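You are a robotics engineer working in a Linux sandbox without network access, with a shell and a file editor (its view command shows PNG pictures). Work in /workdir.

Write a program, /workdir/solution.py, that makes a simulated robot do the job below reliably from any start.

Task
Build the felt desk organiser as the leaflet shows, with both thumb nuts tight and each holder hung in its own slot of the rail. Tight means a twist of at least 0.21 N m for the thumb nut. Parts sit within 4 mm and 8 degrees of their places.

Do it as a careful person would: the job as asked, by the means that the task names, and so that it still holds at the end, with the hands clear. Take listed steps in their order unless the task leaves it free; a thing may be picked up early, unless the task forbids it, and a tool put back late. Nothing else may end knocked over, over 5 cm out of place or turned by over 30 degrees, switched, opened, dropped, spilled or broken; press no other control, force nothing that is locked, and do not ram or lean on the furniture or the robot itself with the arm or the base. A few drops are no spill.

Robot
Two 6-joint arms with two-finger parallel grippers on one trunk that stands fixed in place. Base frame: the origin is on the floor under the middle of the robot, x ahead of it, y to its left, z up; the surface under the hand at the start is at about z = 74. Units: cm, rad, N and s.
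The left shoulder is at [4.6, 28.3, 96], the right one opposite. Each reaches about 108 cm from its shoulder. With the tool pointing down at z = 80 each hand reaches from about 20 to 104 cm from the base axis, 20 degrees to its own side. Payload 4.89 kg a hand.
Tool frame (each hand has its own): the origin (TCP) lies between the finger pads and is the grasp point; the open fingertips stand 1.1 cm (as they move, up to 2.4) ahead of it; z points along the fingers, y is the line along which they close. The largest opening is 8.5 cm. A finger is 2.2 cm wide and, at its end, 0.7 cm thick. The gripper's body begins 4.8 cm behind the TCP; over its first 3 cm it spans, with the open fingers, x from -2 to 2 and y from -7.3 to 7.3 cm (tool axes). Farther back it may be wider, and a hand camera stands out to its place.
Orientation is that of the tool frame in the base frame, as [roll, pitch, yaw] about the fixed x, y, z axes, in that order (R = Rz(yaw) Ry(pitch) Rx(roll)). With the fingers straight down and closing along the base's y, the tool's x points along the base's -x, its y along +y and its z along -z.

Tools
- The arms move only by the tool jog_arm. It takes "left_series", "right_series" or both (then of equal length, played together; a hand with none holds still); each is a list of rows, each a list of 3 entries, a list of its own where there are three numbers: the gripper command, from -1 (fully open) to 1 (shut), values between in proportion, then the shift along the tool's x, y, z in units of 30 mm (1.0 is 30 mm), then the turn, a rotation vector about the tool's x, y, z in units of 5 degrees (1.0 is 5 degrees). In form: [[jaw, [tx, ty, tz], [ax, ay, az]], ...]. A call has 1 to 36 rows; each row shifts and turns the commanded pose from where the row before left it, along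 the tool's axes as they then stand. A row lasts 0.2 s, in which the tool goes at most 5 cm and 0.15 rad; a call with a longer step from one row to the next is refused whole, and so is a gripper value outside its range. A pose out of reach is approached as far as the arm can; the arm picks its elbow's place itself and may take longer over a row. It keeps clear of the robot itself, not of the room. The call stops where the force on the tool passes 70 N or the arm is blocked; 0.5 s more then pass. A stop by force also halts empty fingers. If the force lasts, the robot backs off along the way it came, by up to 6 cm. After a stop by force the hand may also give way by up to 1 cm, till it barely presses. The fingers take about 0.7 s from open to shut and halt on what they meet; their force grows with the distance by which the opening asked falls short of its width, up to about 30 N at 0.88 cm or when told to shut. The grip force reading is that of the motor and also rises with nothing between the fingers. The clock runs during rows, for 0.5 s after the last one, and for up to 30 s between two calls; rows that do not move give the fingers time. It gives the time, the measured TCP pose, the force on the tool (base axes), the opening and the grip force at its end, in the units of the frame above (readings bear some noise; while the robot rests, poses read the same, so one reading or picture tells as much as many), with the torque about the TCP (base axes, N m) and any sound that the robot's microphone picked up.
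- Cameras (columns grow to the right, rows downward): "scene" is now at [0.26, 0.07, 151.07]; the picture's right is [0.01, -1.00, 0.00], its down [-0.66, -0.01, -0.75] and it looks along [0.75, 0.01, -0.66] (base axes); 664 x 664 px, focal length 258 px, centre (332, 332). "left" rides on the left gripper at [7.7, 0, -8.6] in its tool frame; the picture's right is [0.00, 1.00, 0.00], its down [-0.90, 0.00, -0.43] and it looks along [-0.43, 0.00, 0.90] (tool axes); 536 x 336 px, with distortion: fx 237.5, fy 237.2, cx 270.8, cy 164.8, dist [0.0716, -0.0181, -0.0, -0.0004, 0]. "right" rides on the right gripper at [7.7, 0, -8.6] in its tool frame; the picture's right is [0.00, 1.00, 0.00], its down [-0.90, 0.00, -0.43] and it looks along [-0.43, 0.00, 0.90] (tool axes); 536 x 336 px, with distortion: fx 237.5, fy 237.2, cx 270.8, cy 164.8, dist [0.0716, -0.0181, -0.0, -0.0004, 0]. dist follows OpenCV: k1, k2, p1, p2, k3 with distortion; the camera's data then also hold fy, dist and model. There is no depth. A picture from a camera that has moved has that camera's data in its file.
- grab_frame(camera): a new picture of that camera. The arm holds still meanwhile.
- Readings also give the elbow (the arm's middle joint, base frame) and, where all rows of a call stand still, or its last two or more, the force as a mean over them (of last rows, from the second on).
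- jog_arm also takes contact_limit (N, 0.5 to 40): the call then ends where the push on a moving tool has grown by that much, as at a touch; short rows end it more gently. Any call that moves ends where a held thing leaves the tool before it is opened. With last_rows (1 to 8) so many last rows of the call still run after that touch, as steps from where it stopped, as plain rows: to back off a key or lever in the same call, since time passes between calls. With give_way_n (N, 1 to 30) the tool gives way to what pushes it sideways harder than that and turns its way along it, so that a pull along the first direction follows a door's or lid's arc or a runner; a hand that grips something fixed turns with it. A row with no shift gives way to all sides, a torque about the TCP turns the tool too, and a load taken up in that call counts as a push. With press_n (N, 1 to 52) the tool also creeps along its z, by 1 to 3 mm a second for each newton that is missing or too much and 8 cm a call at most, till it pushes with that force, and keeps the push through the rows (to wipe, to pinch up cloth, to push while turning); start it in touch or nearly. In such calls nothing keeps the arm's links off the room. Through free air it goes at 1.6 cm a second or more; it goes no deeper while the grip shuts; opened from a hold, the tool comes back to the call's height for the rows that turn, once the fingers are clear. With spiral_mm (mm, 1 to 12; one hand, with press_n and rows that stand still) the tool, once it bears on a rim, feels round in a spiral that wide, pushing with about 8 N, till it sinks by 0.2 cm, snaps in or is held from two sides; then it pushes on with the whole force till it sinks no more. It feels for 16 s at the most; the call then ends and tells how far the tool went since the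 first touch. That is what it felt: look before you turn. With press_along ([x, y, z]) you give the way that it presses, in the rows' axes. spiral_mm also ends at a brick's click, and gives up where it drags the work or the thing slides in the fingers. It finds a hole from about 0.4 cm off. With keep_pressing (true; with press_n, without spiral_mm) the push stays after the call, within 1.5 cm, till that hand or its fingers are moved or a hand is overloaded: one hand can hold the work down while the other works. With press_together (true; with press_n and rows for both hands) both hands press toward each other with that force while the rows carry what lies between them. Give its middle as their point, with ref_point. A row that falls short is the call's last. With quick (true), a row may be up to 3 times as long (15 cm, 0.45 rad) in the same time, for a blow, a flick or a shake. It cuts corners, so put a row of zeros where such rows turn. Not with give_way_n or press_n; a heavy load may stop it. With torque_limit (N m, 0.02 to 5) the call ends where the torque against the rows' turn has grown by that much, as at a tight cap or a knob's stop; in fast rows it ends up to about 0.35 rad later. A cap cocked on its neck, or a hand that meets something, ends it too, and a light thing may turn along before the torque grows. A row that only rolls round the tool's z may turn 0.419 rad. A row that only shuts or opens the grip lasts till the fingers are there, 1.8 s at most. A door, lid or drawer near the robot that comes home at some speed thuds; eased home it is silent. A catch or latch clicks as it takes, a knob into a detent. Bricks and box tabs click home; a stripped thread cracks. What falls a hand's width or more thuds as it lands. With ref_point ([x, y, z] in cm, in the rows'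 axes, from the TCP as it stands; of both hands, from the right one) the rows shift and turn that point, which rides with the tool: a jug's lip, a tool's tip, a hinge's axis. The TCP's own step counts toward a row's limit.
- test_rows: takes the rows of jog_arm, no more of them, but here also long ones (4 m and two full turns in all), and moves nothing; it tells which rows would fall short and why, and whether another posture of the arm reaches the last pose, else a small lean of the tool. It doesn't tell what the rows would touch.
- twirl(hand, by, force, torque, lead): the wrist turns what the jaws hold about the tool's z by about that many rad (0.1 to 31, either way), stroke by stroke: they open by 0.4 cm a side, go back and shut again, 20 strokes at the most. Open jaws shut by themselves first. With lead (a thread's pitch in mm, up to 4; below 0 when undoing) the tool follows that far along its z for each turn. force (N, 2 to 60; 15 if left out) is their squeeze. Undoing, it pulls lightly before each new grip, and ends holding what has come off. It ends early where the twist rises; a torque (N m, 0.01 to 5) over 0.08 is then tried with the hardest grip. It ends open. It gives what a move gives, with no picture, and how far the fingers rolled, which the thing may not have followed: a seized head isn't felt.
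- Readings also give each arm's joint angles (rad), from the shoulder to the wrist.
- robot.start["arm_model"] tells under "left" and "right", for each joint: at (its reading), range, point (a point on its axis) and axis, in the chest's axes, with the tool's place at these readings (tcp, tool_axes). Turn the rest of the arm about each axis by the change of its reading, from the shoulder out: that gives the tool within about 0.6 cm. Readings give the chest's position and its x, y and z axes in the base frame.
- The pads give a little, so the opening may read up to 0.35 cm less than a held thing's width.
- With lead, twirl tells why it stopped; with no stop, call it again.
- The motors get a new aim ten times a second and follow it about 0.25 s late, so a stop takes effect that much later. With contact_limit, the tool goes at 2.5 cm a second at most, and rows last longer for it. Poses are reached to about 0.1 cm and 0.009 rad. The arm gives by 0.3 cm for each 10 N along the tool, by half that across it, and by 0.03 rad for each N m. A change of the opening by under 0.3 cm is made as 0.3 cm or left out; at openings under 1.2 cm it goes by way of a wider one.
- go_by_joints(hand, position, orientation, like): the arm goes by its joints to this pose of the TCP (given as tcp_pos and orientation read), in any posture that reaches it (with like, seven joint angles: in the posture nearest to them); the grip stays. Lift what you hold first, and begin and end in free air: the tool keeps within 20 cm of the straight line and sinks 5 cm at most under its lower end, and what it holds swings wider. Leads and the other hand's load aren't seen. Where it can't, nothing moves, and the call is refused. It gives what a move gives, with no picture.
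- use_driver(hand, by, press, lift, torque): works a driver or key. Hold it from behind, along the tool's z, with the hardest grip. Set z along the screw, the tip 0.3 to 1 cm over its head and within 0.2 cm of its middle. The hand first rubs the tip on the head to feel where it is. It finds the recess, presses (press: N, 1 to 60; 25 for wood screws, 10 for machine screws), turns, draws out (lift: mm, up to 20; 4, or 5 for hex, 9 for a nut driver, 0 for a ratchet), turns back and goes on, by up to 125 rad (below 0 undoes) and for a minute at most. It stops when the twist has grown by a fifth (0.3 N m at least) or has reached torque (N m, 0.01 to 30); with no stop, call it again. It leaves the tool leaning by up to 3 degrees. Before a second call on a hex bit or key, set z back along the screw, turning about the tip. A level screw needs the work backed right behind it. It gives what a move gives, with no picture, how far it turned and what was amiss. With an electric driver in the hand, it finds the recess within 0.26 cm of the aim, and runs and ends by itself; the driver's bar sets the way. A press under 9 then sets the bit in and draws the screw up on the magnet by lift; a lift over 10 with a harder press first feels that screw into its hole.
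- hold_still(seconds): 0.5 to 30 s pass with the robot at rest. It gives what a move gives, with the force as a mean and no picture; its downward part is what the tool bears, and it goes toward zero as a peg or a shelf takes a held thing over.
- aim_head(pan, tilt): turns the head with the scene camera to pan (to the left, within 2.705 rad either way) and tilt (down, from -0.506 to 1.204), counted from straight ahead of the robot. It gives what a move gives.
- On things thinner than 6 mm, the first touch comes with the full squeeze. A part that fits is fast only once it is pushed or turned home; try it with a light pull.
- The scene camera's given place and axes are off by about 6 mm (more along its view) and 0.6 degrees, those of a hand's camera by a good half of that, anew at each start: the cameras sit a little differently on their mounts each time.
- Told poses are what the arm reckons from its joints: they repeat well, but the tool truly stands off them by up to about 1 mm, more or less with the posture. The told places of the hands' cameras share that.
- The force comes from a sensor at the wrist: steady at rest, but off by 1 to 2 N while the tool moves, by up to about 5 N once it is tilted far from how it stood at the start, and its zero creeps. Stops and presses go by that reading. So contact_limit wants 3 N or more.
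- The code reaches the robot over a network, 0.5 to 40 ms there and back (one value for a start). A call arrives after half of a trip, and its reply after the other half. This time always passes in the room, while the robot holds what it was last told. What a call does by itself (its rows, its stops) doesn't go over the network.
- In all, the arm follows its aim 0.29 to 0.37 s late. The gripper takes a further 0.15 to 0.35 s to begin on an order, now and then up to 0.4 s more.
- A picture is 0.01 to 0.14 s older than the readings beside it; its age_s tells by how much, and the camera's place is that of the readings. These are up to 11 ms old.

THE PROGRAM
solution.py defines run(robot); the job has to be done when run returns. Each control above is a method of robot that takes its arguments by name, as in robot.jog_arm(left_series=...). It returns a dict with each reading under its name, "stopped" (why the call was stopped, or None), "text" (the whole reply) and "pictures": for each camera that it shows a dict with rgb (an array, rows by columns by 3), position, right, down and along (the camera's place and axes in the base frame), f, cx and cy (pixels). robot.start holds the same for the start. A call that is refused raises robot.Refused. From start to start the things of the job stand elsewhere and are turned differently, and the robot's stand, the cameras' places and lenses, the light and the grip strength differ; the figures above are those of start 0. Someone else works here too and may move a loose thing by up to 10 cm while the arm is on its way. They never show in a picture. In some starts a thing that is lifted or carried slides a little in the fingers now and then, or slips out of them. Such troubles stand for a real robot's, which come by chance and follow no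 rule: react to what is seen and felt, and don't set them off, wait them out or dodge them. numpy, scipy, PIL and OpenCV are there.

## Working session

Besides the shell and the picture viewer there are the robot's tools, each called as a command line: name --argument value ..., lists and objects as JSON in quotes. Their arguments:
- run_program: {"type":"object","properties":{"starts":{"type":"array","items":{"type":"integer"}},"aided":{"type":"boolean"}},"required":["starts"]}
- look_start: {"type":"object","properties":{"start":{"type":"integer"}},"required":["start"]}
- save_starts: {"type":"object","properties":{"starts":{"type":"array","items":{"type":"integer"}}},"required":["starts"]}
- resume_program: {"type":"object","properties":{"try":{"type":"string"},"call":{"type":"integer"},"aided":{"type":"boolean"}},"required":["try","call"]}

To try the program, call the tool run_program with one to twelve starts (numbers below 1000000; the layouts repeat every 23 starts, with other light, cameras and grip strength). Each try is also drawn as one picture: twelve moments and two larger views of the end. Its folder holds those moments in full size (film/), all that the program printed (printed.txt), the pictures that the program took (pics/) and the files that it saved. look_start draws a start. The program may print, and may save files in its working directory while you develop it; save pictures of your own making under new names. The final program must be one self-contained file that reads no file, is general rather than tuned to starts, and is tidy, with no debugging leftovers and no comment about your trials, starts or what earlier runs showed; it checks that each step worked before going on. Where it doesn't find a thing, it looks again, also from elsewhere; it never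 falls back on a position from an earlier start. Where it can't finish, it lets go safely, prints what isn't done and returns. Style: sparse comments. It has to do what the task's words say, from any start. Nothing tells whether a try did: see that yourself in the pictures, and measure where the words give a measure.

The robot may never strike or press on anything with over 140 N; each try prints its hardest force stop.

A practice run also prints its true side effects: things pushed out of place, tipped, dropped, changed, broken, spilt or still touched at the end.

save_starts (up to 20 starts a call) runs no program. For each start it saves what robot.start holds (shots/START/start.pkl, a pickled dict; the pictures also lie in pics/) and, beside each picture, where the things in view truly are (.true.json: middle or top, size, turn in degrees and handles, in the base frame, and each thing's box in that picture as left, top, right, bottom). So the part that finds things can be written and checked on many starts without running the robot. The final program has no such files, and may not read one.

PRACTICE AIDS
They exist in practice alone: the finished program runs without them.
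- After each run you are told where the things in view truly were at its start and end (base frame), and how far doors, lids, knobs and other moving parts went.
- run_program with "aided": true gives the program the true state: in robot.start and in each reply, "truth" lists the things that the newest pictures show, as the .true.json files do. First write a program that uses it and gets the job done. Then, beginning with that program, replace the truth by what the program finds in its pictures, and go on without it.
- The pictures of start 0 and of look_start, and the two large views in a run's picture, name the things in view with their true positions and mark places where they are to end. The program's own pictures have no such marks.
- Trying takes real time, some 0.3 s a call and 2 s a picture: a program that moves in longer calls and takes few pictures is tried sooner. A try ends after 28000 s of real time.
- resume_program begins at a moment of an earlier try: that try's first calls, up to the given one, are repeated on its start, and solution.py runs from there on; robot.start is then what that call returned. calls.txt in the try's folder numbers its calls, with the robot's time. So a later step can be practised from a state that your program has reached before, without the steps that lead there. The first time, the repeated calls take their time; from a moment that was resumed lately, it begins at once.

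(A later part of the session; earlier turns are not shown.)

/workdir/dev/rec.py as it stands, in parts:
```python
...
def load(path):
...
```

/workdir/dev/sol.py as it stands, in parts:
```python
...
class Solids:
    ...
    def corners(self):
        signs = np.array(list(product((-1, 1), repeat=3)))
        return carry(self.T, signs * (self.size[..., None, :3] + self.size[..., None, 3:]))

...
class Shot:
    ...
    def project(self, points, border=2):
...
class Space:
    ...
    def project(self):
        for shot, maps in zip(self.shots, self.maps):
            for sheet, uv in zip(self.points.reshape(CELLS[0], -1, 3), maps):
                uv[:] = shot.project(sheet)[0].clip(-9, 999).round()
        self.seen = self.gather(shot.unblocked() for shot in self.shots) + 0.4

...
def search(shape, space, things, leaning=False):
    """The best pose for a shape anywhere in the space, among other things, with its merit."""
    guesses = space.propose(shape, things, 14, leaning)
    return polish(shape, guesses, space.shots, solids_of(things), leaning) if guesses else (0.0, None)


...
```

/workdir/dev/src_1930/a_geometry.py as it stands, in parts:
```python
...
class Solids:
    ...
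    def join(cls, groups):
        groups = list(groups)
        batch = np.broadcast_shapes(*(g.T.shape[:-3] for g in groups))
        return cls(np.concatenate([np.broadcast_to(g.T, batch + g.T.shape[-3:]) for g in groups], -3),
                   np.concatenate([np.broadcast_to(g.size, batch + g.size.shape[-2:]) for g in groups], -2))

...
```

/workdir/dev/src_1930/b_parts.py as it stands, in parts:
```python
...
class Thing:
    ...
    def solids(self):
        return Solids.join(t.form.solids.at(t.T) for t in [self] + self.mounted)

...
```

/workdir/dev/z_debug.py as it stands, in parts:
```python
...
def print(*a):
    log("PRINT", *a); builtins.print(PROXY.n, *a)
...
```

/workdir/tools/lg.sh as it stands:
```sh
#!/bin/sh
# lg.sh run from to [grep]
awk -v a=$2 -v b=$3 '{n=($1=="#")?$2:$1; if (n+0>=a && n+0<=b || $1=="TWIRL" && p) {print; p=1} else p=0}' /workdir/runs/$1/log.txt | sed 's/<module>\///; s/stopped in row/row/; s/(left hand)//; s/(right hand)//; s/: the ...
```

```bash
cd /workdir; for r in runs/036_*; do echo $r $(grep PULL $r/log.txt | awk '{print $NF}'); done; tools/lg.sh 036_start129 425 480 | grep -v TEST | sed 's/base moved[^e]*e[^e]*err/B err/' | cut -c1-240; echo; tools/lg.sh 036_start127 325 375 | grep -v TEST | sed 's/base moved[^e]*e[^e]*err/B err/' | cut -c1-240
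```

```text
runs/036_start116 True True True True
runs/036_start123 True True True True
runs/036_start124 True True True True
runs/036_start127 True True True True
runs/036_start129 True True True True
runs/036_start130 True True True True
runs/036_start131 True True True True
runs/036_start132 True True True True
runs/036_start134 True True True True
runs/036_start136 True True True True
  428 t751 take/travel l p[82.69,21.29,86.6] F[0.3,0.3,0.7] M[-0.02,0.05,-0.02] w1.67
  429 t752 take/jaws l p[82.69,21.28,86.61] F[0.2,0.5,0.4] M[-0.06,0.04,-0.01] w5.21
# 430 refit top bar n1 seen [0.63] moved [0.07,0.02,-0.0] 0.0deg err[0.11,0.07,0.0] yaw-178.8/1.0 tilt0.0/0
  431 t754 mount_all/take l p[83.09,21.31,81.6] F[-0.3,0.0,0.5] M[0.01,-0.02,0.0] w5.21
  432 t758 mount_all/take l p[83.1,21.18,76.85] F[1.9,0.1,4.2] M[0.03,0.03,-0.06] w5.21
# 433 refit top bar n1 seen [0.55] moved [-0.0,0.03,0.0] 0.0deg err[0.11,0.1,0.0] yaw-178.8/1.0 tilt0.0/0
  434 t758 take/settle l p[83.16,21.3,76.75] F[-1.1,-0.1,8.8] M[0.3,0.07,-0.01] w5.29
  435 t759 take/settle l p[83.13,21.26,76.77] F[-1.3,0.7,11.7] M[0.39,0.16,0.08] w5.29
  436 t760 take/settle l p[83.14,21.34,76.74] F[-1.3,2.1,13.5] M[0.36,0.1,-0.01] w5.32
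  437 t762 take/jaws l p[83.08,21.37,76.46] F[-1.5,2.8,9.7] M[0.1,0.07,0.03] w2.19
  438 t763 lift/draw_out l p[83.03,21.26,77.51] F[-0.9,0.5,0.0] M[-0.06,-0.12,-0.03] w2.19
  440 t770 insert/travel l p[77.29,0.26,95.89] F[-0.2,0.1,-0.7] M[0.02,0.0,-0.01] w2.19
# 447 refit top bar n3 seen [0.63,0.74] moved [-0.03,-0.14,0.29] 0.5deg err[-0.01,-0.15,0.17] yaw-87.5/92.0 tilt0.4/0 B err[-0.0,-0.07,0.05] yaw-87.8/-88.0 tilt0.0/0 off [0.24,-0.37,3.37] 0.5
  448 t779 mount_all/insert l p[77.65,0.57,95.75] F[-0.6,0.5,-0.7] M[-0.05,-0.07,-0.02] w2.19
  449 t780 enter/feel l p[77.66,0.58,95.75] F[-0.6,0.6,-0.6] M[-0.05,-0.06,-0.01] w2.19
  450 t782 enter/settle l p[77.69,0.51,94.8] F[-0.6,0.6,-0.1] M[-0.05,-0.06,0.0] w2.19
  451 t785 enter/lower l p[77.62,0.54,93.7] F[-1.3,-0.8,0.9] M[0.17,0.01,0.14] w2.19
  452 t787 enter/feel l p[77.62,0.54,93.7] F[-1.4,-1.0,1.1] M[0.21,-0.01,0.14] w2.19
  453 t788 give_up/draw_out l p[77.62,0.58,95.67] F[-0.2,0.3,-0.9] M[-0.02,-0.01,-0.03] w2.19
# 453 PRINT the top bar did not go in
# 453 plan top bar left mount cost 0.5 tool z[0.0,-0.01,-1.0] x[0.03,-1.0,0.01] at [-3.2,0.0,2.3]
# 460 refit top bar n3 seen [0.65,0.66] moved [-0.01,-0.0,-0.08] 0.4deg err[-0.03,-0.08,0.09] yaw-88.1/92.0 tilt0.4/1 B err[-0.05,-0.06,0.05] yaw-87.6/-88.0 tilt0.0/0 off [-0.01,-0.02,3.09] 0.6
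  461 t797 mount_all/insert l p[77.64,0.59,95.8] F[-0.5,0.4,-0.3] M[-0.04,-0.06,-0.03] w2.19
  462 t798 enter/feel l p[77.63,0.58,95.81] F[-0.2,0.6,-0.6] M[-0.07,-0.02,-0.02] w2.19
  463 t799 enter/settle l p[77.64,0.56,94.87] F[0.0,-0.1,0.4] M[0.04,0.02,-0.01] w2.19
  464 t803 enter/lower l p[77.63,0.57,93.77] F[-0.4,-0.2,-0.2] M[0.07,-0.03,0.0] w2.19
  465 t804 enter/feel l p[77.63,0.57,93.78] F[-0.5,0.2,-0.3] M[0.0,-0.06,-0.02] w2.19
  466 t807 insert/seat_down l p[77.56,0.55,92.71] F[0.4,0.1,0.1] M[-0.08,0.05,0.01] w2.19
# 470 refit top bar n2 seen [0.6,0.73] moved [-0.0,0.01,-0.03] 0.1deg err[-0.06,-0.08,0.07] yaw-87.6/92.0 tilt0.2/0 B err[-0.07,-0.09,0.05] yaw-87.7/-88.0 tilt0.0/0 off [-0.03,-0.03,0.07] 0.2
  471 t811 let_go/jaws l p[77.57,0.57,92.72] F[0.2,0.1,0.5] M[-0.01,0.06,0.0] w3.05
  472 t813 let_go/back_off l p[77.6,0.57,97.68] F[-0.4,-0.4,-0.4] M[0.06,-0.05,-0.02] w3.05
# 474 refit top bar n2 seen [0.6,0.7] moved [0.02,-0.0,-0.06] 0.2deg err[-0.04,-0.09,0.01] yaw-87.7/92.0 tilt0.1/0 B err[-0.05,-0.09,0.05] yaw-87.9/-88.0 tilt0.0/0 off [-0.04,-0.03,0.01] 0.1
# 474 plan first nut right set down cost 7.4 tool z[0.2,-0.17,-0.97] x[-0.74,0.62,-0.26] at [-0.4,-0.2,2.8]
  478 t826 take/travel r p[94.06,-24.61,86.46] F[-0.3,0.5,0.4] M[-0.04,-0.02,-0.04] w8.48
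  479 t828 take/jaws r p[94.06,-24.62,86.43] F[-0.4,0.3,0.3] M[-0.02,-0.04,-0.03] w5.81
# 480 refit first nut n1 seen [0.83] moved [-0.06,0.06,0.0] 0.0deg err[0.02,-0.1,-0.0] yaw-69.7/-81.0 tilt0.0/0

  325 t535 take/jaws l p[65.48,13.89,76.89] F[-0.4,0.1,0.3] M[0.01,-0.02,0.03] w2.21
  326 t537 lift/draw_out l p[65.47,13.92,78.32] F[0.4,-0.5,-0.9] M[0.1,0.05,0.0] w2.21
  328 t541 insert/travel l p[86.7,8.25,96.22] F[0.0,-0.6,-0.3] M[0.11,0.02,0.03] w2.21
# 335 refit top bar n3 seen [0.6,0.68] moved [-0.03,-0.02,0.07] 0.6deg err[-0.06,-0.09,0.15] yaw88.2/88.0 tilt0.6/1 B err[-0.04,0.02,0.05] yaw-92.5/-92.0 tilt0.0/0 off [-0.07,-0.17,3.25] 0.9
  336 t550 mount_all/insert l p[86.9,8.2,96.18] F[-0.4,0.5,-0.6] M[-0.04,-0.08,0.02] w2.21
  337 t552 enter/feel l p[86.9,8.2,96.17] F[-0.5,0.0,-0.7] M[0.01,-0.07,0.02] w2.21
  338 t553 enter/settle l p[86.85,8.21,95.23] F[0.3,-0.3,-0.7] M[0.06,0.03,0.02] w2.21
  339 t555 enter/lower l p[86.82,8.2,94.96] F[0.3,-1.2,1.2] M[0.36,-0.02,-0.04] w2.21 STOP row 7  limit
  340 t556 lower/feel l p[86.82,8.2,94.97] F[0.5,-1.2,1.3] M[0.41,0.07,0.01] w2.21
  341 t557 enter/lower l p[86.82,8.2,94.97] F[0.2,-1.2,1.5] M[0.43,0.03,0.01] w2.21
  342 t560 enter/lower l p[86.94,8.19,94.18] F[0.4,-0.9,1.7] M[0.4,0.05,0.01] w2.21
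  343 t562 enter/feel l p[86.93,8.19,94.18] F[0.7,-0.5,1.4] M[0.37,0.09,0.01] w2.21
  344 t563 give_up/draw_out l p[86.91,8.17,96.06] F[-0.2,-0.2,-1.3] M[0.03,-0.01,0.0] w2.21
# 344 PRINT the top bar did not go in
# 344 plan top bar left mount cost 0.9 tool z[-0.01,-0.27,-0.96] x[-0.05,-0.96,0.27] at [0.7,-0.0,2.7]
# 349 refit top bar n3 seen [0.49,0.65] moved [-0.04,-0.06,-0.12] 3.4deg err[-0.09,-0.16,0.08] yaw87.7/87.0 tilt3.1/3 B err[0.1,0.03,0.05] yaw-92.9/-92.0 tilt0.0/0 off [0.11,-0.13,3.08] 3.1
  351 t569 insert/travel l p[87.13,8.44,96.18] F[-0.2,-0.8,-1.0] M[0.13,-0.04,0.01] w2.21
# 358 refit top bar n3 seen [0.56,0.69] moved [-0.01,0.0,0.08] 0.1deg err[-0.1,-0.06,0.15] yaw87.2/87.0 tilt0.5/1 B err[-0.06,-0.0,0.05] yaw-92.4/-92.0 tilt0.0/0 off [-0.03,0.21,3.25] 0.6
  359 t576 mount_all/insert l p[86.94,8.35,96.14] F[0.4,-0.1,0.0] M[0.07,0.05,0.01] w2.21
  360 t578 enter/feel l p[86.94,8.35,96.14] F[0.6,0.0,0.1] M[0.06,0.07,-0.01] w2.21
  361 t579 enter/settle l p[86.9,8.46,95.22] F[-0.2,0.0,-0.5] M[0.04,-0.03,0.02] w2.21
  362 t580 enter/settle l p[86.91,8.32,95.17] F[-0.9,-0.1,-0.3] M[0.05,-0.1,0.05] w2.21
  363 t581 enter/settle l p[86.92,8.44,95.27] F[-0.7,0.0,-1.0] M[0.0,-0.08,0.02] w2.21
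  364 t583 enter/lower l p[86.91,8.41,94.93] F[0.1,0.1,0.5] M[-0.03,0.02,0.0] w2.21 STOP row 9  limit
  365 t584 lower/feel l p[86.9,8.43,94.95] F[0.1,0.0,1.0] M[0.22,0.0,0.01] w2.21
  366 t585 enter/lower l p[86.9,8.43,94.95] F[0.0,-0.1,0.9] M[0.26,0.0,0.02] w2.21
  367 t587 enter/lower l p[86.86,8.41,94.84] F[-1.1,-1.7,0.0] M[0.25,-0.02,0.06] w2.21 STOP row 6  limit
  368 t589 lower/feel l p[86.87,8.41,94.88] F[-1.1,-1.9,-0.6] M[0.14,-0.03,0.03] w2.21
  369 t590 enter/lower l p[86.89,8.41,94.97] F[-0.1,-0.6,-0.1] M[0.13,-0.02,0.02] w2.21
  370 t592 enter/lower l p[86.82,8.32,94.18] F[-0.9,-0.6,0.2] M[0.11,0.02,0.29] w2.21
  371 t594 enter/feel l p[86.82,8.31,94.17] F[-0.4,-0.2,0.6] M[0.09,0.05,0.28] w2.21
  372 t595 insert/seat_down l p[86.82,8.36,94.06] F[-0.8,-0.4,1.1] M[0.01,-0.01,0.27] w2.21 STOP row 6  limit
  373 t596 seat_down/joggle l p[86.82,8.36,94.11] F[-1.0,0.3,-0.2] M[0.03,-0.02,0.22] w2.21
  374 t598 joggle/feel l p[86.79,8.32,94.13] F[-0.8,-0.2,-0.8] M[0.06,0.01,0.24] w2.21
  375 t598 seat_down/joggle l p[86.79,8.32,94.13] F[-1.0,-0.2,-0.7] M[0.07,-0.02,0.27] w2.21
```

```bash
cd /workdir; grep -n "SLOTTED_HOLDER =" -A3 dev/src/b_parts.py; grep "survey" runs/036_start129/log.txt | cut -c1-300; ls runs/036_start129/pics | grep -E "^0?4(30|33)"; python - <<'E'
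import glob,cv2,numpy as np
fs=sorted(f for f in glob.glob('/workdir/runs/036_start129/pics/*.png') if f.split('/')[-1].split('_')[0] in ('430','433','0430','0433'))
print(fs)
print(sorted(glob.glob('/workdir/runs/036_start129/pics/*'))[:6], len(glob.glob('/workdir/runs/036_start129/pics/*')))
E
cd dev; python - <<'E'
from rec import *
ims=[]
for n in (430,433):
    b,part,shots,st=load(f'036_start129/refit_{n:04d}.pkl')
    s=shots[0]; im=cv2.resize((255*(s.image/255)**.7).astype('uint8'),None,fx=2,fy=2,interpolation=cv2.INTER_CUBIC)
    for t in b.fixtures:
        if t.name=='slotted holder':
            for c in t.solids().corners():
                uv,ok=s.project(c)
                cv2.polylines(im,[cv2.convexHull(np.int32(uv*2).clip(-3000,3000))],True,(255,0,0),1)
    ims.append(im)
cv2.imwrite('/workdir/view/a.png',np.vstack(ims)[:,:,::-1])
E
```

```text
242:SLOTTED_HOLDER = fixture_shape([(x - 1.5, x + 1.5, -6.4, 6.2, 0, 2.2) for x in (-6, 6)])
243-
244-
245-class Thing:
# 40 survey [('leaflet', [114.0, -9.0, 85.0]), ('leaflet', [112.0, -72.0, 85.0]), ('peg holder', [86.0, -30.0, 76.0]), ('slotted holder', [81.0, 31.0, 75.0]), ('stranger', [90.0, -72.0, 75.0]), ('stranger', [84.0, -66.0, 75.0])] [[0.17, 0.139, -0.159, 0.001, 0.001, 0.002], [0.169, 0.195, -0.799, -0.
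430_right.json
430_right.png
['/workdir/runs/036_start129/pics/430_right.png']
['/workdir/runs/036_start129/pics/000_left.json', '/workdir/runs/036_start129/pics/000_left.png', '/workdir/runs/036_start129/pics/000_right.json', '/workdir/runs/036_start129/pics/000_right.png', '/workdir/runs/036_start129/pics/000_scene.json', '/workdir/runs/036_start129/pics/000_scene.png'] 352
```

View /workdir/view/a.png

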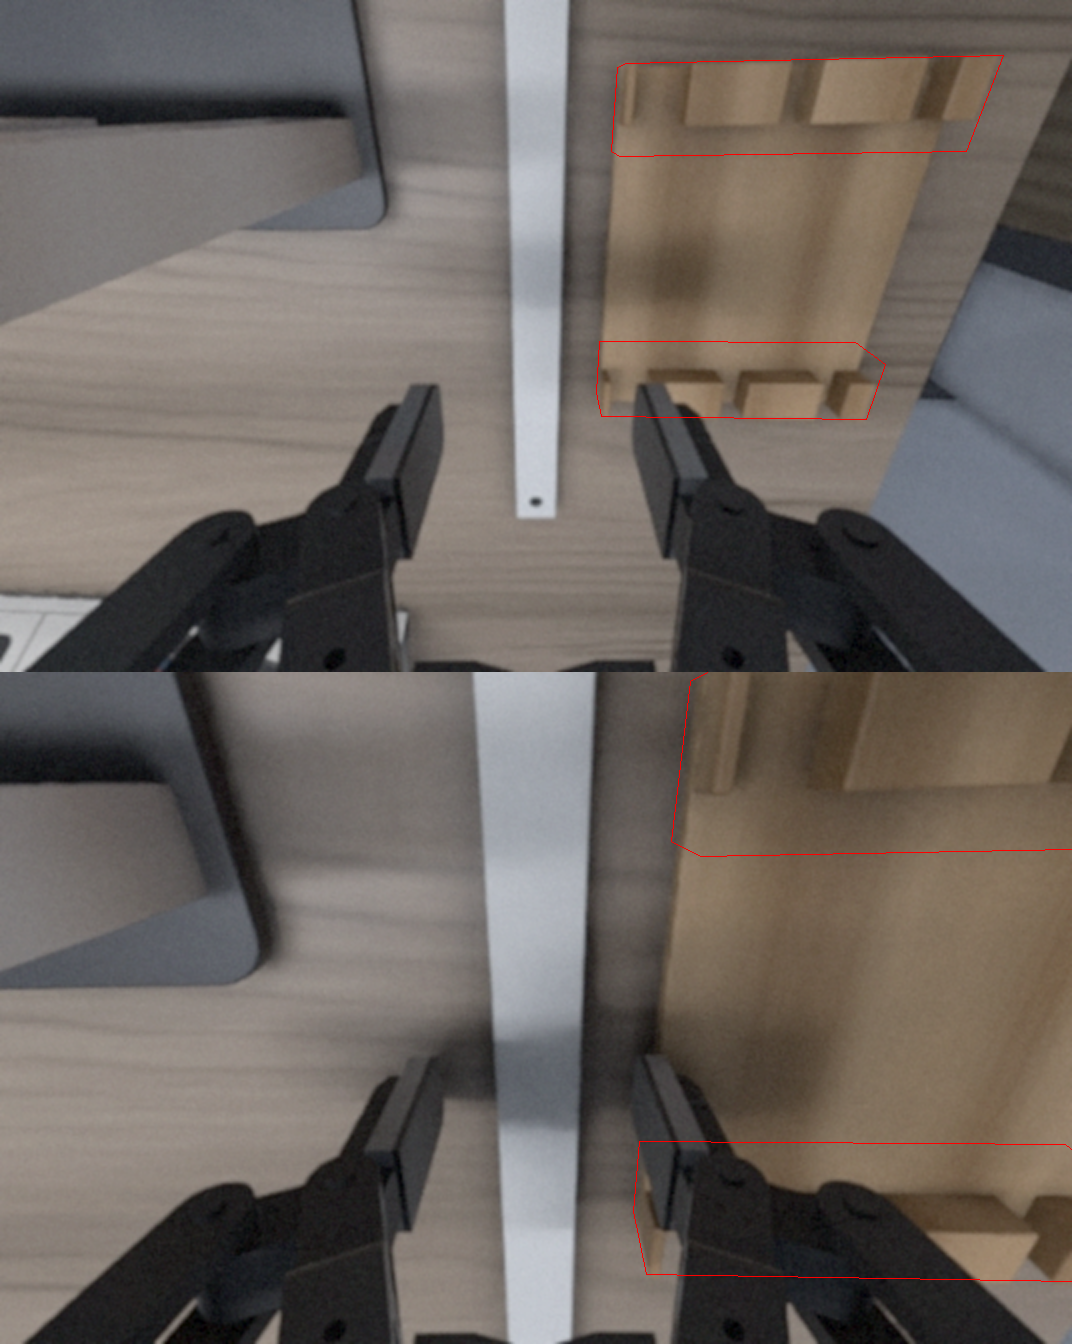

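```bash
cd /workdir; cat dev/src/b_parts.py; cat dev/fall.sh
```

```text
# Parts. An edge sample is a point, its tangent and, on a cylinder's outline, a signed radius.

ROD, PLATE, RIB, POST_TOP, ROD_TOP = 15.55, 0.9, 1.5, 16.2, 18.1


def line(a, b, radius=0.0):
    a, b = np.array(a, float), np.array(b, float)
    length = norm(b - a)
    n = int(np.ceil(min(length / 0.3, 3 + length / 0.9)))
    points = a + (np.arange(n)[:, None] + 1) / (n + 1) * (b - a)
    return np.vstack([np.c_[points, np.tile([*unit(b - a), r], (n, 1))] for r in {radius, -radius}])


def ring(x, y, z, radius, n=10):
    a = np.arange(n) * 2 * np.pi / n
    c, s, o = np.cos(a), np.sin(a), np.zeros(n)
    return np.c_[x + radius * c, y + radius * s, o + z, -s, c, o, o]


def rim(x0, x1, y0, y1, z, corner=0.0):
    return np.vstack([line((x0 + corner, y, z), (x1 - corner, y, z)) for y in (y0, y1)]
                     + [line((x, y0 + corner, z), (x, y1 - corner, z)) for x in (x0, x1)])


def block(x0, x1, y0, y1, z0, z1, corner=0.0):
    uprights = [line((x, y, z0), (x, y, z1), corner)
                for x in (x0 + corner, x1 - corner) for y in (y0 + corner, y1 - corner)]
    return np.vstack([rim(x0, x1, y0, y1, z, corner) for z in (z0, z1)] + uprights)


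def chain(*points):
    return np.vstack([line(a, b) for a, b in zip(points, points[1:])])


class Shape:
    """A kind of part. A grip is (closing axis, its two faces, where the pads may bear, where to aim them)."""

    def __init__(self, colour, boxes, edges, grips=(), twins=(), middle=None):
        self.colour, self.grips = colour, grips
        self.solids = Solids.boxes(boxes)
        self.edges = np.vstack(edges)
        self.corners = self.solids.corners().reshape(-1, 3)
        half, centres = self.solids.size[:, :3] + self.solids.size[:, 3:], self.solids.T[:, :3, 3]
        self.weight_at = np.average(centres, 0, half.prod(1))
        box = RNG.choice(len(half), 80, p=half.prod(1) / half.prod(1).sum())
        self.filling = centres[box] + half[box] * RNG.uniform(-1, 1, (80, 3))
        self.middle = (self.corners.min(0) + self.corners.max(0)) / 2 if middle is None else np.array(middle)
        self.radius = norm(self.corners - self.middle, axis=1).max()
        self.twins = self.turned([EYE, *twins])
        self.rests = self.stands = self.resting_poses()

    @cached_property
    def grasps(self):
        return grasps_of(self)

    def turned(self, rotations):
        R = np.array(rotations)
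        return pose(self.middle - R @ self.middle, R)

    def resting_poses(self):
        """The ways it can lie on a level top, the upright one first."""
        hull = ConvexHull(self.corners)
        planes = np.unique(hull.equations.round(3), axis=0)
        rests = []
        for plane in sorted(planes, key=lambda p: p[2]):
            up = -unit(plane[:3])
            if any((self.twins[:, :3, :3] @ T[2, :3] @ up).max() > 0.999 for T in rests):
                continue
            T = pose(R=Rotation.align_vectors([Z], [up])[0].as_matrix())
            points = carry(T, self.corners)
            T[:3, 3] = -np.r_[place(T, self.middle)[:2], points[:, 2].min()]
            points, weight = carry(T, self.corners), place(T, self.weight_at)
            foot = ConvexHull(points[points[:, 2] < 0.03, :2]).equations
            if -(foot @ np.r_[weight[:2], 1]).max() > 0.06 * weight[2]:
                rests.append(T)
        return np.array(rests)


class Grasps:
    """Ways to hold a shape: tool poses in its frame, with their widths and how poor they are."""

    def __init__(self, groups):
        self.T, self.width, self.poor = map(np.concatenate, zip(*groups))

    def hands(self, which, spare):
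        widths, index = np.unique(self.width[which], return_inverse=True)
        hands = [hand_solids(w, spare) for w in widths]
        return Solids(np.array([h.T for h in hands])[index], np.array([h.size for h in hands])[index])


def grasps_of(shape):
    found = []
    pad = np.mgrid[-1:1.01:0.125, -3.4:0:0.125].reshape(2, -1).T
    for axis, (low, high), patches, aims in shape.grips:
        width, plane = high - low, np.delete(EYE, axis, 0)
        tips, ways, poor = [], [], []
        for aim, angle in product(aims, np.radians(np.arange(0, 360, 15))):
            way = np.array([np.cos(angle), np.sin(angle)])
            ahead = np.sign(way) * (np.arange(2) == abs(way).argmax())
            deepest = ((shape.corners @ plane.T - aim) @ ahead).max() - 0.2 - 1.1 * abs(way).min()
            for depth in np.unique(np.minimum((-0.2, 0.5, 1.2), deepest / abs(way).max())):
                tip = aim + depth * way
                a, b = (tip + pad @ [[-way[1], way[0]], way]).T
                on = np.any([(a > p[0]) & (a < p[1]) & (b > p[2]) & (b < p[3]) for p in patches], 0)
                if on.sum() / 64 > 0.7:
                    lever = norm(np.array([a[on].mean(), b[on].mean()]) - plane @ shape.weight_at)
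                    tips.append(tip @ plane + EYE[axis] * (low + high) / 2)
                    ways.append(way @ plane)
                    poor.append(0.35 / np.sqrt(a[on].var() + b[on].var()) + 64 / on.sum() + 0.15 * lever)
        tips, ways, poor = np.array(tips), np.array(ways), np.array(poor)
        for closing in (EYE[axis], -EYE[axis]):
            R = np.stack([np.cross(closing, ways), closing + 0 * ways, ways], 2)
            T = pose(tips - ways * tip_ahead(width), R)
            ok = hand_solids(width + 0.2).at(T).gap(shape.solids) > 0.05
            turns = shape.twins[:12:2] if shape is NUT else shape.twins[:1]
            found += [(turn @ T[ok], np.full(ok.sum(), width), poor[ok]) for turn in turns]
    return Grasps(found)


HALF_TURNS = [about(axis, 180) for axis in EYE]


def base_shape():
    plate, rib = (-17.25, 17.25, -6.83, 3.15, 0, PLATE), (-14.5, 14.5, -0.43, 0.43, PLATE, RIB)
    rods = [(x - 0.3, x + 0.3, -0.3, 0.3, PLATE - 0.3, ROD_TOP, 0.3) for x in (-ROD, ROD)]
    edges = [block(*plate, 1.0), block(*rib)] + [line((x, 0, PLATE + 0.3), (x, 0, 17), 0.29) for x in (-ROD, ROD)]
    return Shape("dark", [plate, rib] + rods, edges, middle=(0, -1.84, 0.4))


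def post_shape():
    h = POST_TOP - PLATE
    edges = [ring(0, 0, h, 0.35), ring(0, 0, 0, 0.55)]
    for z, w in ((0, 0.5), (h, 0.73)):
        corners = [(1, w), (1.8, w), (1.8, 1.1), (-1, 1.1), (-1, -1.1), (1.8, -1.1), (1.8, -w), (1, -w), (1, w)]
        edges.append(chain(*[(x, y, z) for x, y in corners]))
    for s in (-1, 1):
        edges += [line((x, s * 1.1, 0), (x, s * 1.1, h)) for x in (-1, 1.8)]
        edges += [chain((x, s * 0.5, 0), (x, s * 0.5, h - 0.8), (x, s * 0.73, h)) for x in (1.0, 1.8)]
    heights = (13.5, 11.5, 8.5)
    grips = [(1, (-1.1, 1.1), [(-1, 1.8, 0, h)], [(0.3, z) for z in heights]),
             (0, (-1.0, 1.8), [(-1.1, 1.1, 0, h)], [(0, z) for z in heights])]
    return Shape("metal", [(-1, 1, -1.1, 1.1, 0, h), (1, 1.8, 0.55, 1.1, 0, h), (1, 1.8, -1.1, -0.55, 0, h)],
                 edges, grips)


ALONG = (0, -3, 3, -7, 7)


def panel_shape(colour, h, thickness=0.9):
    box = (-14.4, 14.4, -thickness / 2, thickness / 2, 0, h)
    grips = [(1, (-0.45, 0.45), [(-14.4, 14.4, 0, h)], list(product(ALONG, (1.8, h - 1.8)))),
             (2, (0, h), [(-14.4, 14.4, -0.45, 0.45)], list(product(ALONG, [0])))]
    return Shape(colour, [box], [block(*box)], grips, HALF_TURNS)


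def bar_shape():
    box = (-16.7, 16.7, -1.1, 1.1, 0, 1)
    holes = [ring(x, 0, z, 0.37) for x in (-ROD, ROD) for z in (-0.001, 1.001)]
    grips = [(1, (-1.1, 1.1), [(-16.7, 16.7, 0, 1)], list(product(ALONG, [0.5]))),
             (2, (0, 1), [(-16.7, 16.7, -1.1, 1.1)], list(product(ALONG, [0])))]
    return Shape("white", [box], [block(*box)] + holes, grips, HALF_TURNS)


SLOTS = {"cable hook": 10.15, "marker pocket": 3.38, "clip dish": -3.38, "pen cup": -10.15}


def rail_shape():
    edges = [line((-14.4, 0.45, z), (14.4, 0.45, z)) for z in (0, 2.4)]
    edges += [line((-13.4, -1.2, z), (13.4, -1.2, z)) for z in (0, 2.2)]
    for s in (-1, 1):
        corners = [(s * 14.4, 0.45), (s * 14.4, -0.45), (s * 13.4, -0.45), (s * 13.4, -1.2)]
        edges += [chain(*[(x, y, z) for x, y in corners]) for z in (0, 2.4)]
        edges += [line((x, y, 0), (x, y, 2.4)) for x, y in corners]
    edges += [rim(x - 1.34, x + 1.34, -0.92, -0.45, z) for x in SLOTS.values() for z in (0, 2.4)]
    grips = [(1, (-1.2, 0.45), [(-13.4, 13.4, 0, 2.2)], list(product(ALONG, [1.2]))),
             (2, (0, 2.4), [(-14.4, 14.4, -0.45, 0.45)], list(product(ALONG, [0])))]
    return Shape("metal", [(-14.4, 14.4, -0.45, 0.45, 0, 2.4), (-13.4, 13.4, -1.2, -0.45, 0, 2.3)], edges, grips)


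def nut_shape():
    edges = [ring(0, 0, 1.6, 1.35, 24), ring(0, 0, 0.5, 1.37, 24), ring(0, 0, 0, 0.8, 12), ring(0, 0, -0.001, 0.38, 8),
             line((0, 0, 0.5), (0, 0, 1.6), 1.38), line((0, 0, 0), (0, 0, 0.5), 0.8)]
    shape = Shape("dark", [(-1.4, 1.4, -1.4, 1.4, 0.5, 1.6, 0.55), (-0.8, 0.8, -0.8, 0.8, 0, 0.8, 0.4)], edges,
                  [(1, (-1.4, 1.4), [(-0.7, 0.7, 0.5, 1.6)], [(0, 0.95), (-0.6, 0.85), (0.6, 0.85)])],
                  about(Z, np.arange(15, 360, 15)))
    shape.rests = pose([(0, 0, 0), (0, 0, 1.6), (-1.05, 0, 1.38)], about(Y, np.array([0, 180, 90])))
    shape.stands = np.concatenate([shape.rests[:2], shape.rests[2] @ shape.twins[::2]])
    return shape


def hanger(h):
    """The bridge and the tapered tongue on a holder's back."""
    edges = [line((-1.2, 0.73, h), (1.2, 0.73, h)), line((-0.95, 0.6, h - 1.88), (0.95, 0.6, h - 1.88))]
    for s in (-1, 1):
        edges += [chain((s * 1.2, 0, h), (s * 1.2, 0.73, h), (s * 1.2, 0.73, h - 1.5), (s * 0.95, 0.6, h - 1.88)),
                  line((s * 1.2, 0.45, h - 0.28), (s * 1.2, 0.45, h - 1.5))]
    return [(-1.2, 1.2, 0, 0.73, h - 0.28, h), (-1.2, 1.2, 0.45, 0.73, h - 1.55, h),
            (-0.95, 0.95, 0.55, 0.63, h - 1.85, h)], edges


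def holder_shape(colour, d, h):
    boxes, edges = hanger(h)
    boxes += [(-2.05, 2.05, -0.2, 0, 0, h), (-2.05, 2.05, -d, 0.2 - d, 0, h), (-2.2, 2.2, 0.1 - d, -0.1, 0, 0.2),
              (-2.3, -2.1, 0.25 - d, -0.25, 0, h), (2.1, 2.3, 0.25 - d, -0.25, 0, h)]
    outer = block(-2.29, 2.29, -d, 0, 0, h, 0.4)
    edges += [outer[(outer[:, 1] < -0.01) | (outer[:, 2] < h - 0.01) | (abs(outer[:, 0]) > 1.2)],
              rim(-2.1, 2.1, 0.19 - d, -0.19, h, 0.3)]
    aims = [(y, z) for y in (-d / 2, -2.1) for z in (h - 1.5, h / 2, 1.3)]
    grips = [(0, (-2.3, 2.3), [(0.3 - d, -0.3, 0, h)], aims),
             (1, (-d, 0), [(-2, 2, 0, h - 1.6)], [(x, z) for x in (-1, 0, 1) for z in (0.8, h / 2 - 0.6)]),
             (1, (-d, 0.73), [(-1.2, 1.2, h - 1.5, h)], [(0, h - 1.2)])]
    return Shape(colour, boxes, edges, grips, middle=(0, -d / 2, h / 2))


def hook_shape():
    w, d, t, h = 1.39, 3.33, 0.37, 5.0
    boxes, edges = hanger(h)
    walls = [(-t, 0, 0, h), (-d, 0, 0, 0.55), (-d, t - d, 0, 2.3)]
    profile = [(0, 0), (0, h), (-t, h), (-t, 0.55), (t - d, 0.55), (t - d, 2.3), (-d, 2.3), (-d, 0), (0, 0)]
    edges += [chain(*[(x, y, z) for y, z in profile]) for x in (-w, w)]
    edges += [line((-w, y, z), (w, y, z)) for y, z in profile[2:]]
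    grips = [(0, (-w, w), walls, [(-2.4, 0.7), (-1.7, 1.0), (-0.9, 0.8), (-0.2, 2.5)]),
             (1, (-d, 0), [(-w, w, 0, 2.3)], [(x, 1.1) for x in (-0.6, 0, 0.6)])]
    return Shape("red", boxes + [(-w, w, *wall) for wall in walls], edges, grips, middle=(0, -d / 2, h / 2))


def fixture_shape(boxes, colour="wood"):
    return Shape(colour, boxes, [block(*box) for box in boxes])


POST, NUT = post_shape(), nut_shape()
SHAPES = {"base": base_shape(), "wide panel": panel_shape("blue", 7.2), "narrow panel": panel_shape("teal", 5.0),
          "top bar": bar_shape(), "rail": rail_shape(), "first post": POST, "second post": POST,
          "pen cup": holder_shape("orange", 4.15, 7.5), "clip dish": holder_shape("yellow", 3.95, 3.2),
          "marker pocket": holder_shape("green", 2.78, 5.5), "cable hook": hook_shape(),
          "first nut": NUT, "second nut": NUT}
SQUEEZED = {"wide panel": panel_shape("blue", 7.2, 0.64), "narrow panel": panel_shape("teal", 5.0, 0.64)}
LEAFLET = fixture_shape([(-21.5, 21.5, -0.3, 9, 0, 30)], "white")
PEG_HOLDER = fixture_shape([(-5.5, 5.5, -3, 3, 0, 1.8)] + [(x - .3, x + .3, -.3, .3, 1.8, 4.1) for x in (-3.25, 3.25)])
SLOTTED_HOLDER = fixture_shape([(x - 1.5, x + 1.5, -6.4, 6.2, 0, 2.2) for x in (-6, 6)])


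class Thing:
    """A part or fixture with its believed pose. Parts that are mounted on it move with it."""

    def __init__(self, name, shape, T=None):
        self.name, self.shape, self.T, self.lost = name, shape, T, T is None
        self.form, self.mounted, self.shots, self.searches = shape, [], [], 0

    def move(self, T):
        for part in self.mounted:
            part.T = T @ inv(self.T) @ part.T
        self.T = T

    def copy_at(self, T):
        twin = Thing(self.name, self.shape, self.T)
        twin.form, twin.mounted = self.form, [part.copy_at(part.T) for part in self.mounted]
        twin.move(T)
        return twin

    def solids(self):
        return Solids.join(t.form.solids.at(t.T) for t in [self] + self.mounted)

    def edges(self):
        return np.vstack([np.c_[carry(t.T, t.form.edges[:, :3]), t.form.edges[:, 3:6] @ t.T[:3, :3].T,
                                t.form.edges[:, 6]] for t in [self] + self.mounted])

    def centre(self):
        return place(self.T, self.shape.middle)

    def lowest(self):
        return self.shape.solids.at(self.T).lowest()


def solids_of(things):
    return Solids.join([NOTHING] + [t.solids() for t in things])
cd /workdir/dev; export OMP_NUM_THREADS=1 OPENBLAS_NUM_THREADS=1
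(timeout 560 python fake.py 0 1 2 3 4 5 6 7 8 9 10 11 > f1.txt 2>&1 &  timeout 560 python fake.py 12 13 14 15 16 17 18 19 20 21 22 > f2.txt 2>&1; wait); cat f1.txt f2.txt | uniq | sed 's/panel/pan/g; s/pocket/poc/g; s/\.0//g; s/, /,/g; s/| calls.*cpu/cpu/' | cut -c1-330
cat f1.txt f2.txt | awk '/RISK/{r+=$2;l+=$4;n++} END{print "mean risk",r/n,"len",l/n,n}'
```

```bash
cd /workdir; grep -h "plan rail" runs/03[256]_*/log.txt | cut -d' ' -f3- | sed 's/tool z.*at/at/' | sort | uniq -c | sort -rn | head -20; grep -n "def tip_ahead" -A22 dev/src/a_geometry.py; grep -h -E "take/(jaws|settle)" runs/03[256]_*/log.txt | python -c "
import sys,re
import numpy as np
v=[]
for l in sys.stdin:
    m=re.search(r'F\[([^\]]*)\]',l); f=[float(x) for x in m.group(1).split(',')]
    v.append((f[2],l.strip()))
v.sort(reverse=True)
print(len(v)); print('\n'.join(l[:130] for _,l in v[:16]))"
```

```text
     17 plan rail left mount cost 1.2 at [0.0, -0.4, 3.8]
      4 plan rail left mount cost 1.3 at [0.0, -0.4, 3.8]
      2 plan rail left mount cost 1.7 at [0.0, -0.4, 3.8]
      2 plan rail left mount cost 1.5 at [-3.0, -0.4, 3.1]
      1 plan rail left mount cost 7.9 at [-0.7, -0.4, 3.7]
      1 plan rail left mount cost 3.6 at [-0.7, -0.4, 3.7]
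      1 plan rail left mount cost 3.4 at [-0.7, -0.4, 3.7]
      1 plan rail left mount cost 2.4 at [3.0, -0.4, 3.8]
      1 plan rail left mount cost 2.4 at [0.0, -0.4, 3.8]
      1 plan rail left mount cost 2.1 at [0.0, -0.4, 3.8]
      1 plan rail left mount cost 1.8 at [0.0, -0.4, 3.8]
158:def tip_ahead(width):
159-    return np.sqrt(32.5 - (width / 2 - 0.6) ** 2) - 3.27
160-
161-
162-def hand_solids(width, spare=0.0):
163-    """The gripper as it opens from a width by some more, in the tool frame; fingers first, the camera last."""
164-    w, t, wide = width / 2, tip_ahead(width), min(width + spare, 8.5) / 2
165-    sides = [(1.1, wide + 0.8, t - 1.0, t), (1.1, wide + 1.4, t - 3.9, t - 1.0), (2.0, wide + 1.7, -4.8, t - 3.8),
166-             (1.4, wide + 3.1, -4.8, t - 4.4)]
167-    rows = [(-x, x, *sorted((s * w, s * y)), low, high) for x, y, low, high in sides for s in (-1, 1)]
168-    links, body = 4.8 + 0.6 * wide, 6.5 + 0.2 * wide
169-    return Solids.boxes(rows + [(-1.4, 1.4, -links, links, -5.5, t - 5.8), (-2, 2, -body, body, -9.5, -4.8),
170-                                (-3.8, 3.8, -3.8, 3.8, -16, -7.6, 2.6), (-5.3, -2.5, -2, 2, -12.8, -9.1),
171-                                (3, 10.1, -2.4, 2.4, -13.2, -8.5)])
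172-
173-
174-def between(A, B, t):
175-    t = np.asarray(t, float)[..., None]
176-    return pose(A[..., :3, 3] * (1 - t) + B[..., :3, 3] * t, A[..., :3, :3] @ rot(rotvec(inv(A) @ B) * t))
177-
178-
179-def straight(A, B, step=1.0):
180-    distance, angle = apart(A, B)
1060
535 t1280 take/jaws l p[84.27, 20.36, 77.16] F[8.8, -3.3, 17.2] M[0.0, -0.33, -0.03] w2.81
534 t1278 take/settle l p[84.08, 20.47, 76.92] F[1.7, -0.1, 14.0] M[-0.06, -0.33, -0.03] w4.95
436 t760 take/settle l p[83.14, 21.34, 76.74] F[-1.3, 2.1, 13.5] M[0.36, 0.1, -0.01] w5.32
533 t1277 take/settle l p[84.19, 20.48, 76.96] F[1.4, 0.0, 11.9] M[-0.02, -0.28, -0.02] w4.95
435 t759 take/settle l p[83.13, 21.26, 76.77] F[-1.3, 0.7, 11.7] M[0.39, 0.16, 0.08] w5.29
437 t762 take/jaws l p[83.08, 21.37, 76.46] F[-1.5, 2.8, 9.7] M[0.1, 0.07, 0.03] w2.19
532 t1276 take/settle l p[84.09, 20.47, 76.96] F[0.6, -1.9, 9.1] M[-0.05, -0.18, 0.01] w4.91
434 t758 take/settle l p[83.16, 21.3, 76.75] F[-1.1, -0.1, 8.8] M[0.3, 0.07, -0.01] w5.29
289 t498 take/jaws l p[74.32, 10.39, 76.88] F[-0.6, -0.1, 3.9] M[0.09, 0.38, 0.05] w2.21
286 t488 take/jaws l p[75.01, 20.35, 76.58] F[0.2, 0.7, 3.0] M[-0.07, 0.36, 0.0] w2.2
315 t553 take/jaws l p[82.12, 10.2, 76.66] F[-0.7, 0.8, 2.9] M[-0.15, -0.1, 0.03] w2.21
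65 t113 take/jaws r p[68.92, -5.09, 76.45] F[-1.1, -0.7, 2.6] M[0.12, -0.13, 0.0] w4.6
175 t324 take/jaws r p[91.6, -30.31, 94.7] F[-0.8, -0.1, 2.6] M[0.14, -0.01, 0.03] w5.25
664 t1496 take/jaws r p[75.14, -30.79, 80.15] F[1.4, -1.9, 2.3] M[0.32, 0.19, 0.12] w4.6
575 t1309 take/jaws r p[82.32, -41.36, 80.95] F[-0.3, 0.0, 2.3] M[0.06, -0.05, 0.0] w4.61
556 t1285 take/jaws r p[82.34, -39.91, 76.66] F[-0.8, 1.0, 2.3] M[-0.05, -0.12, 0.0] w4.59
```

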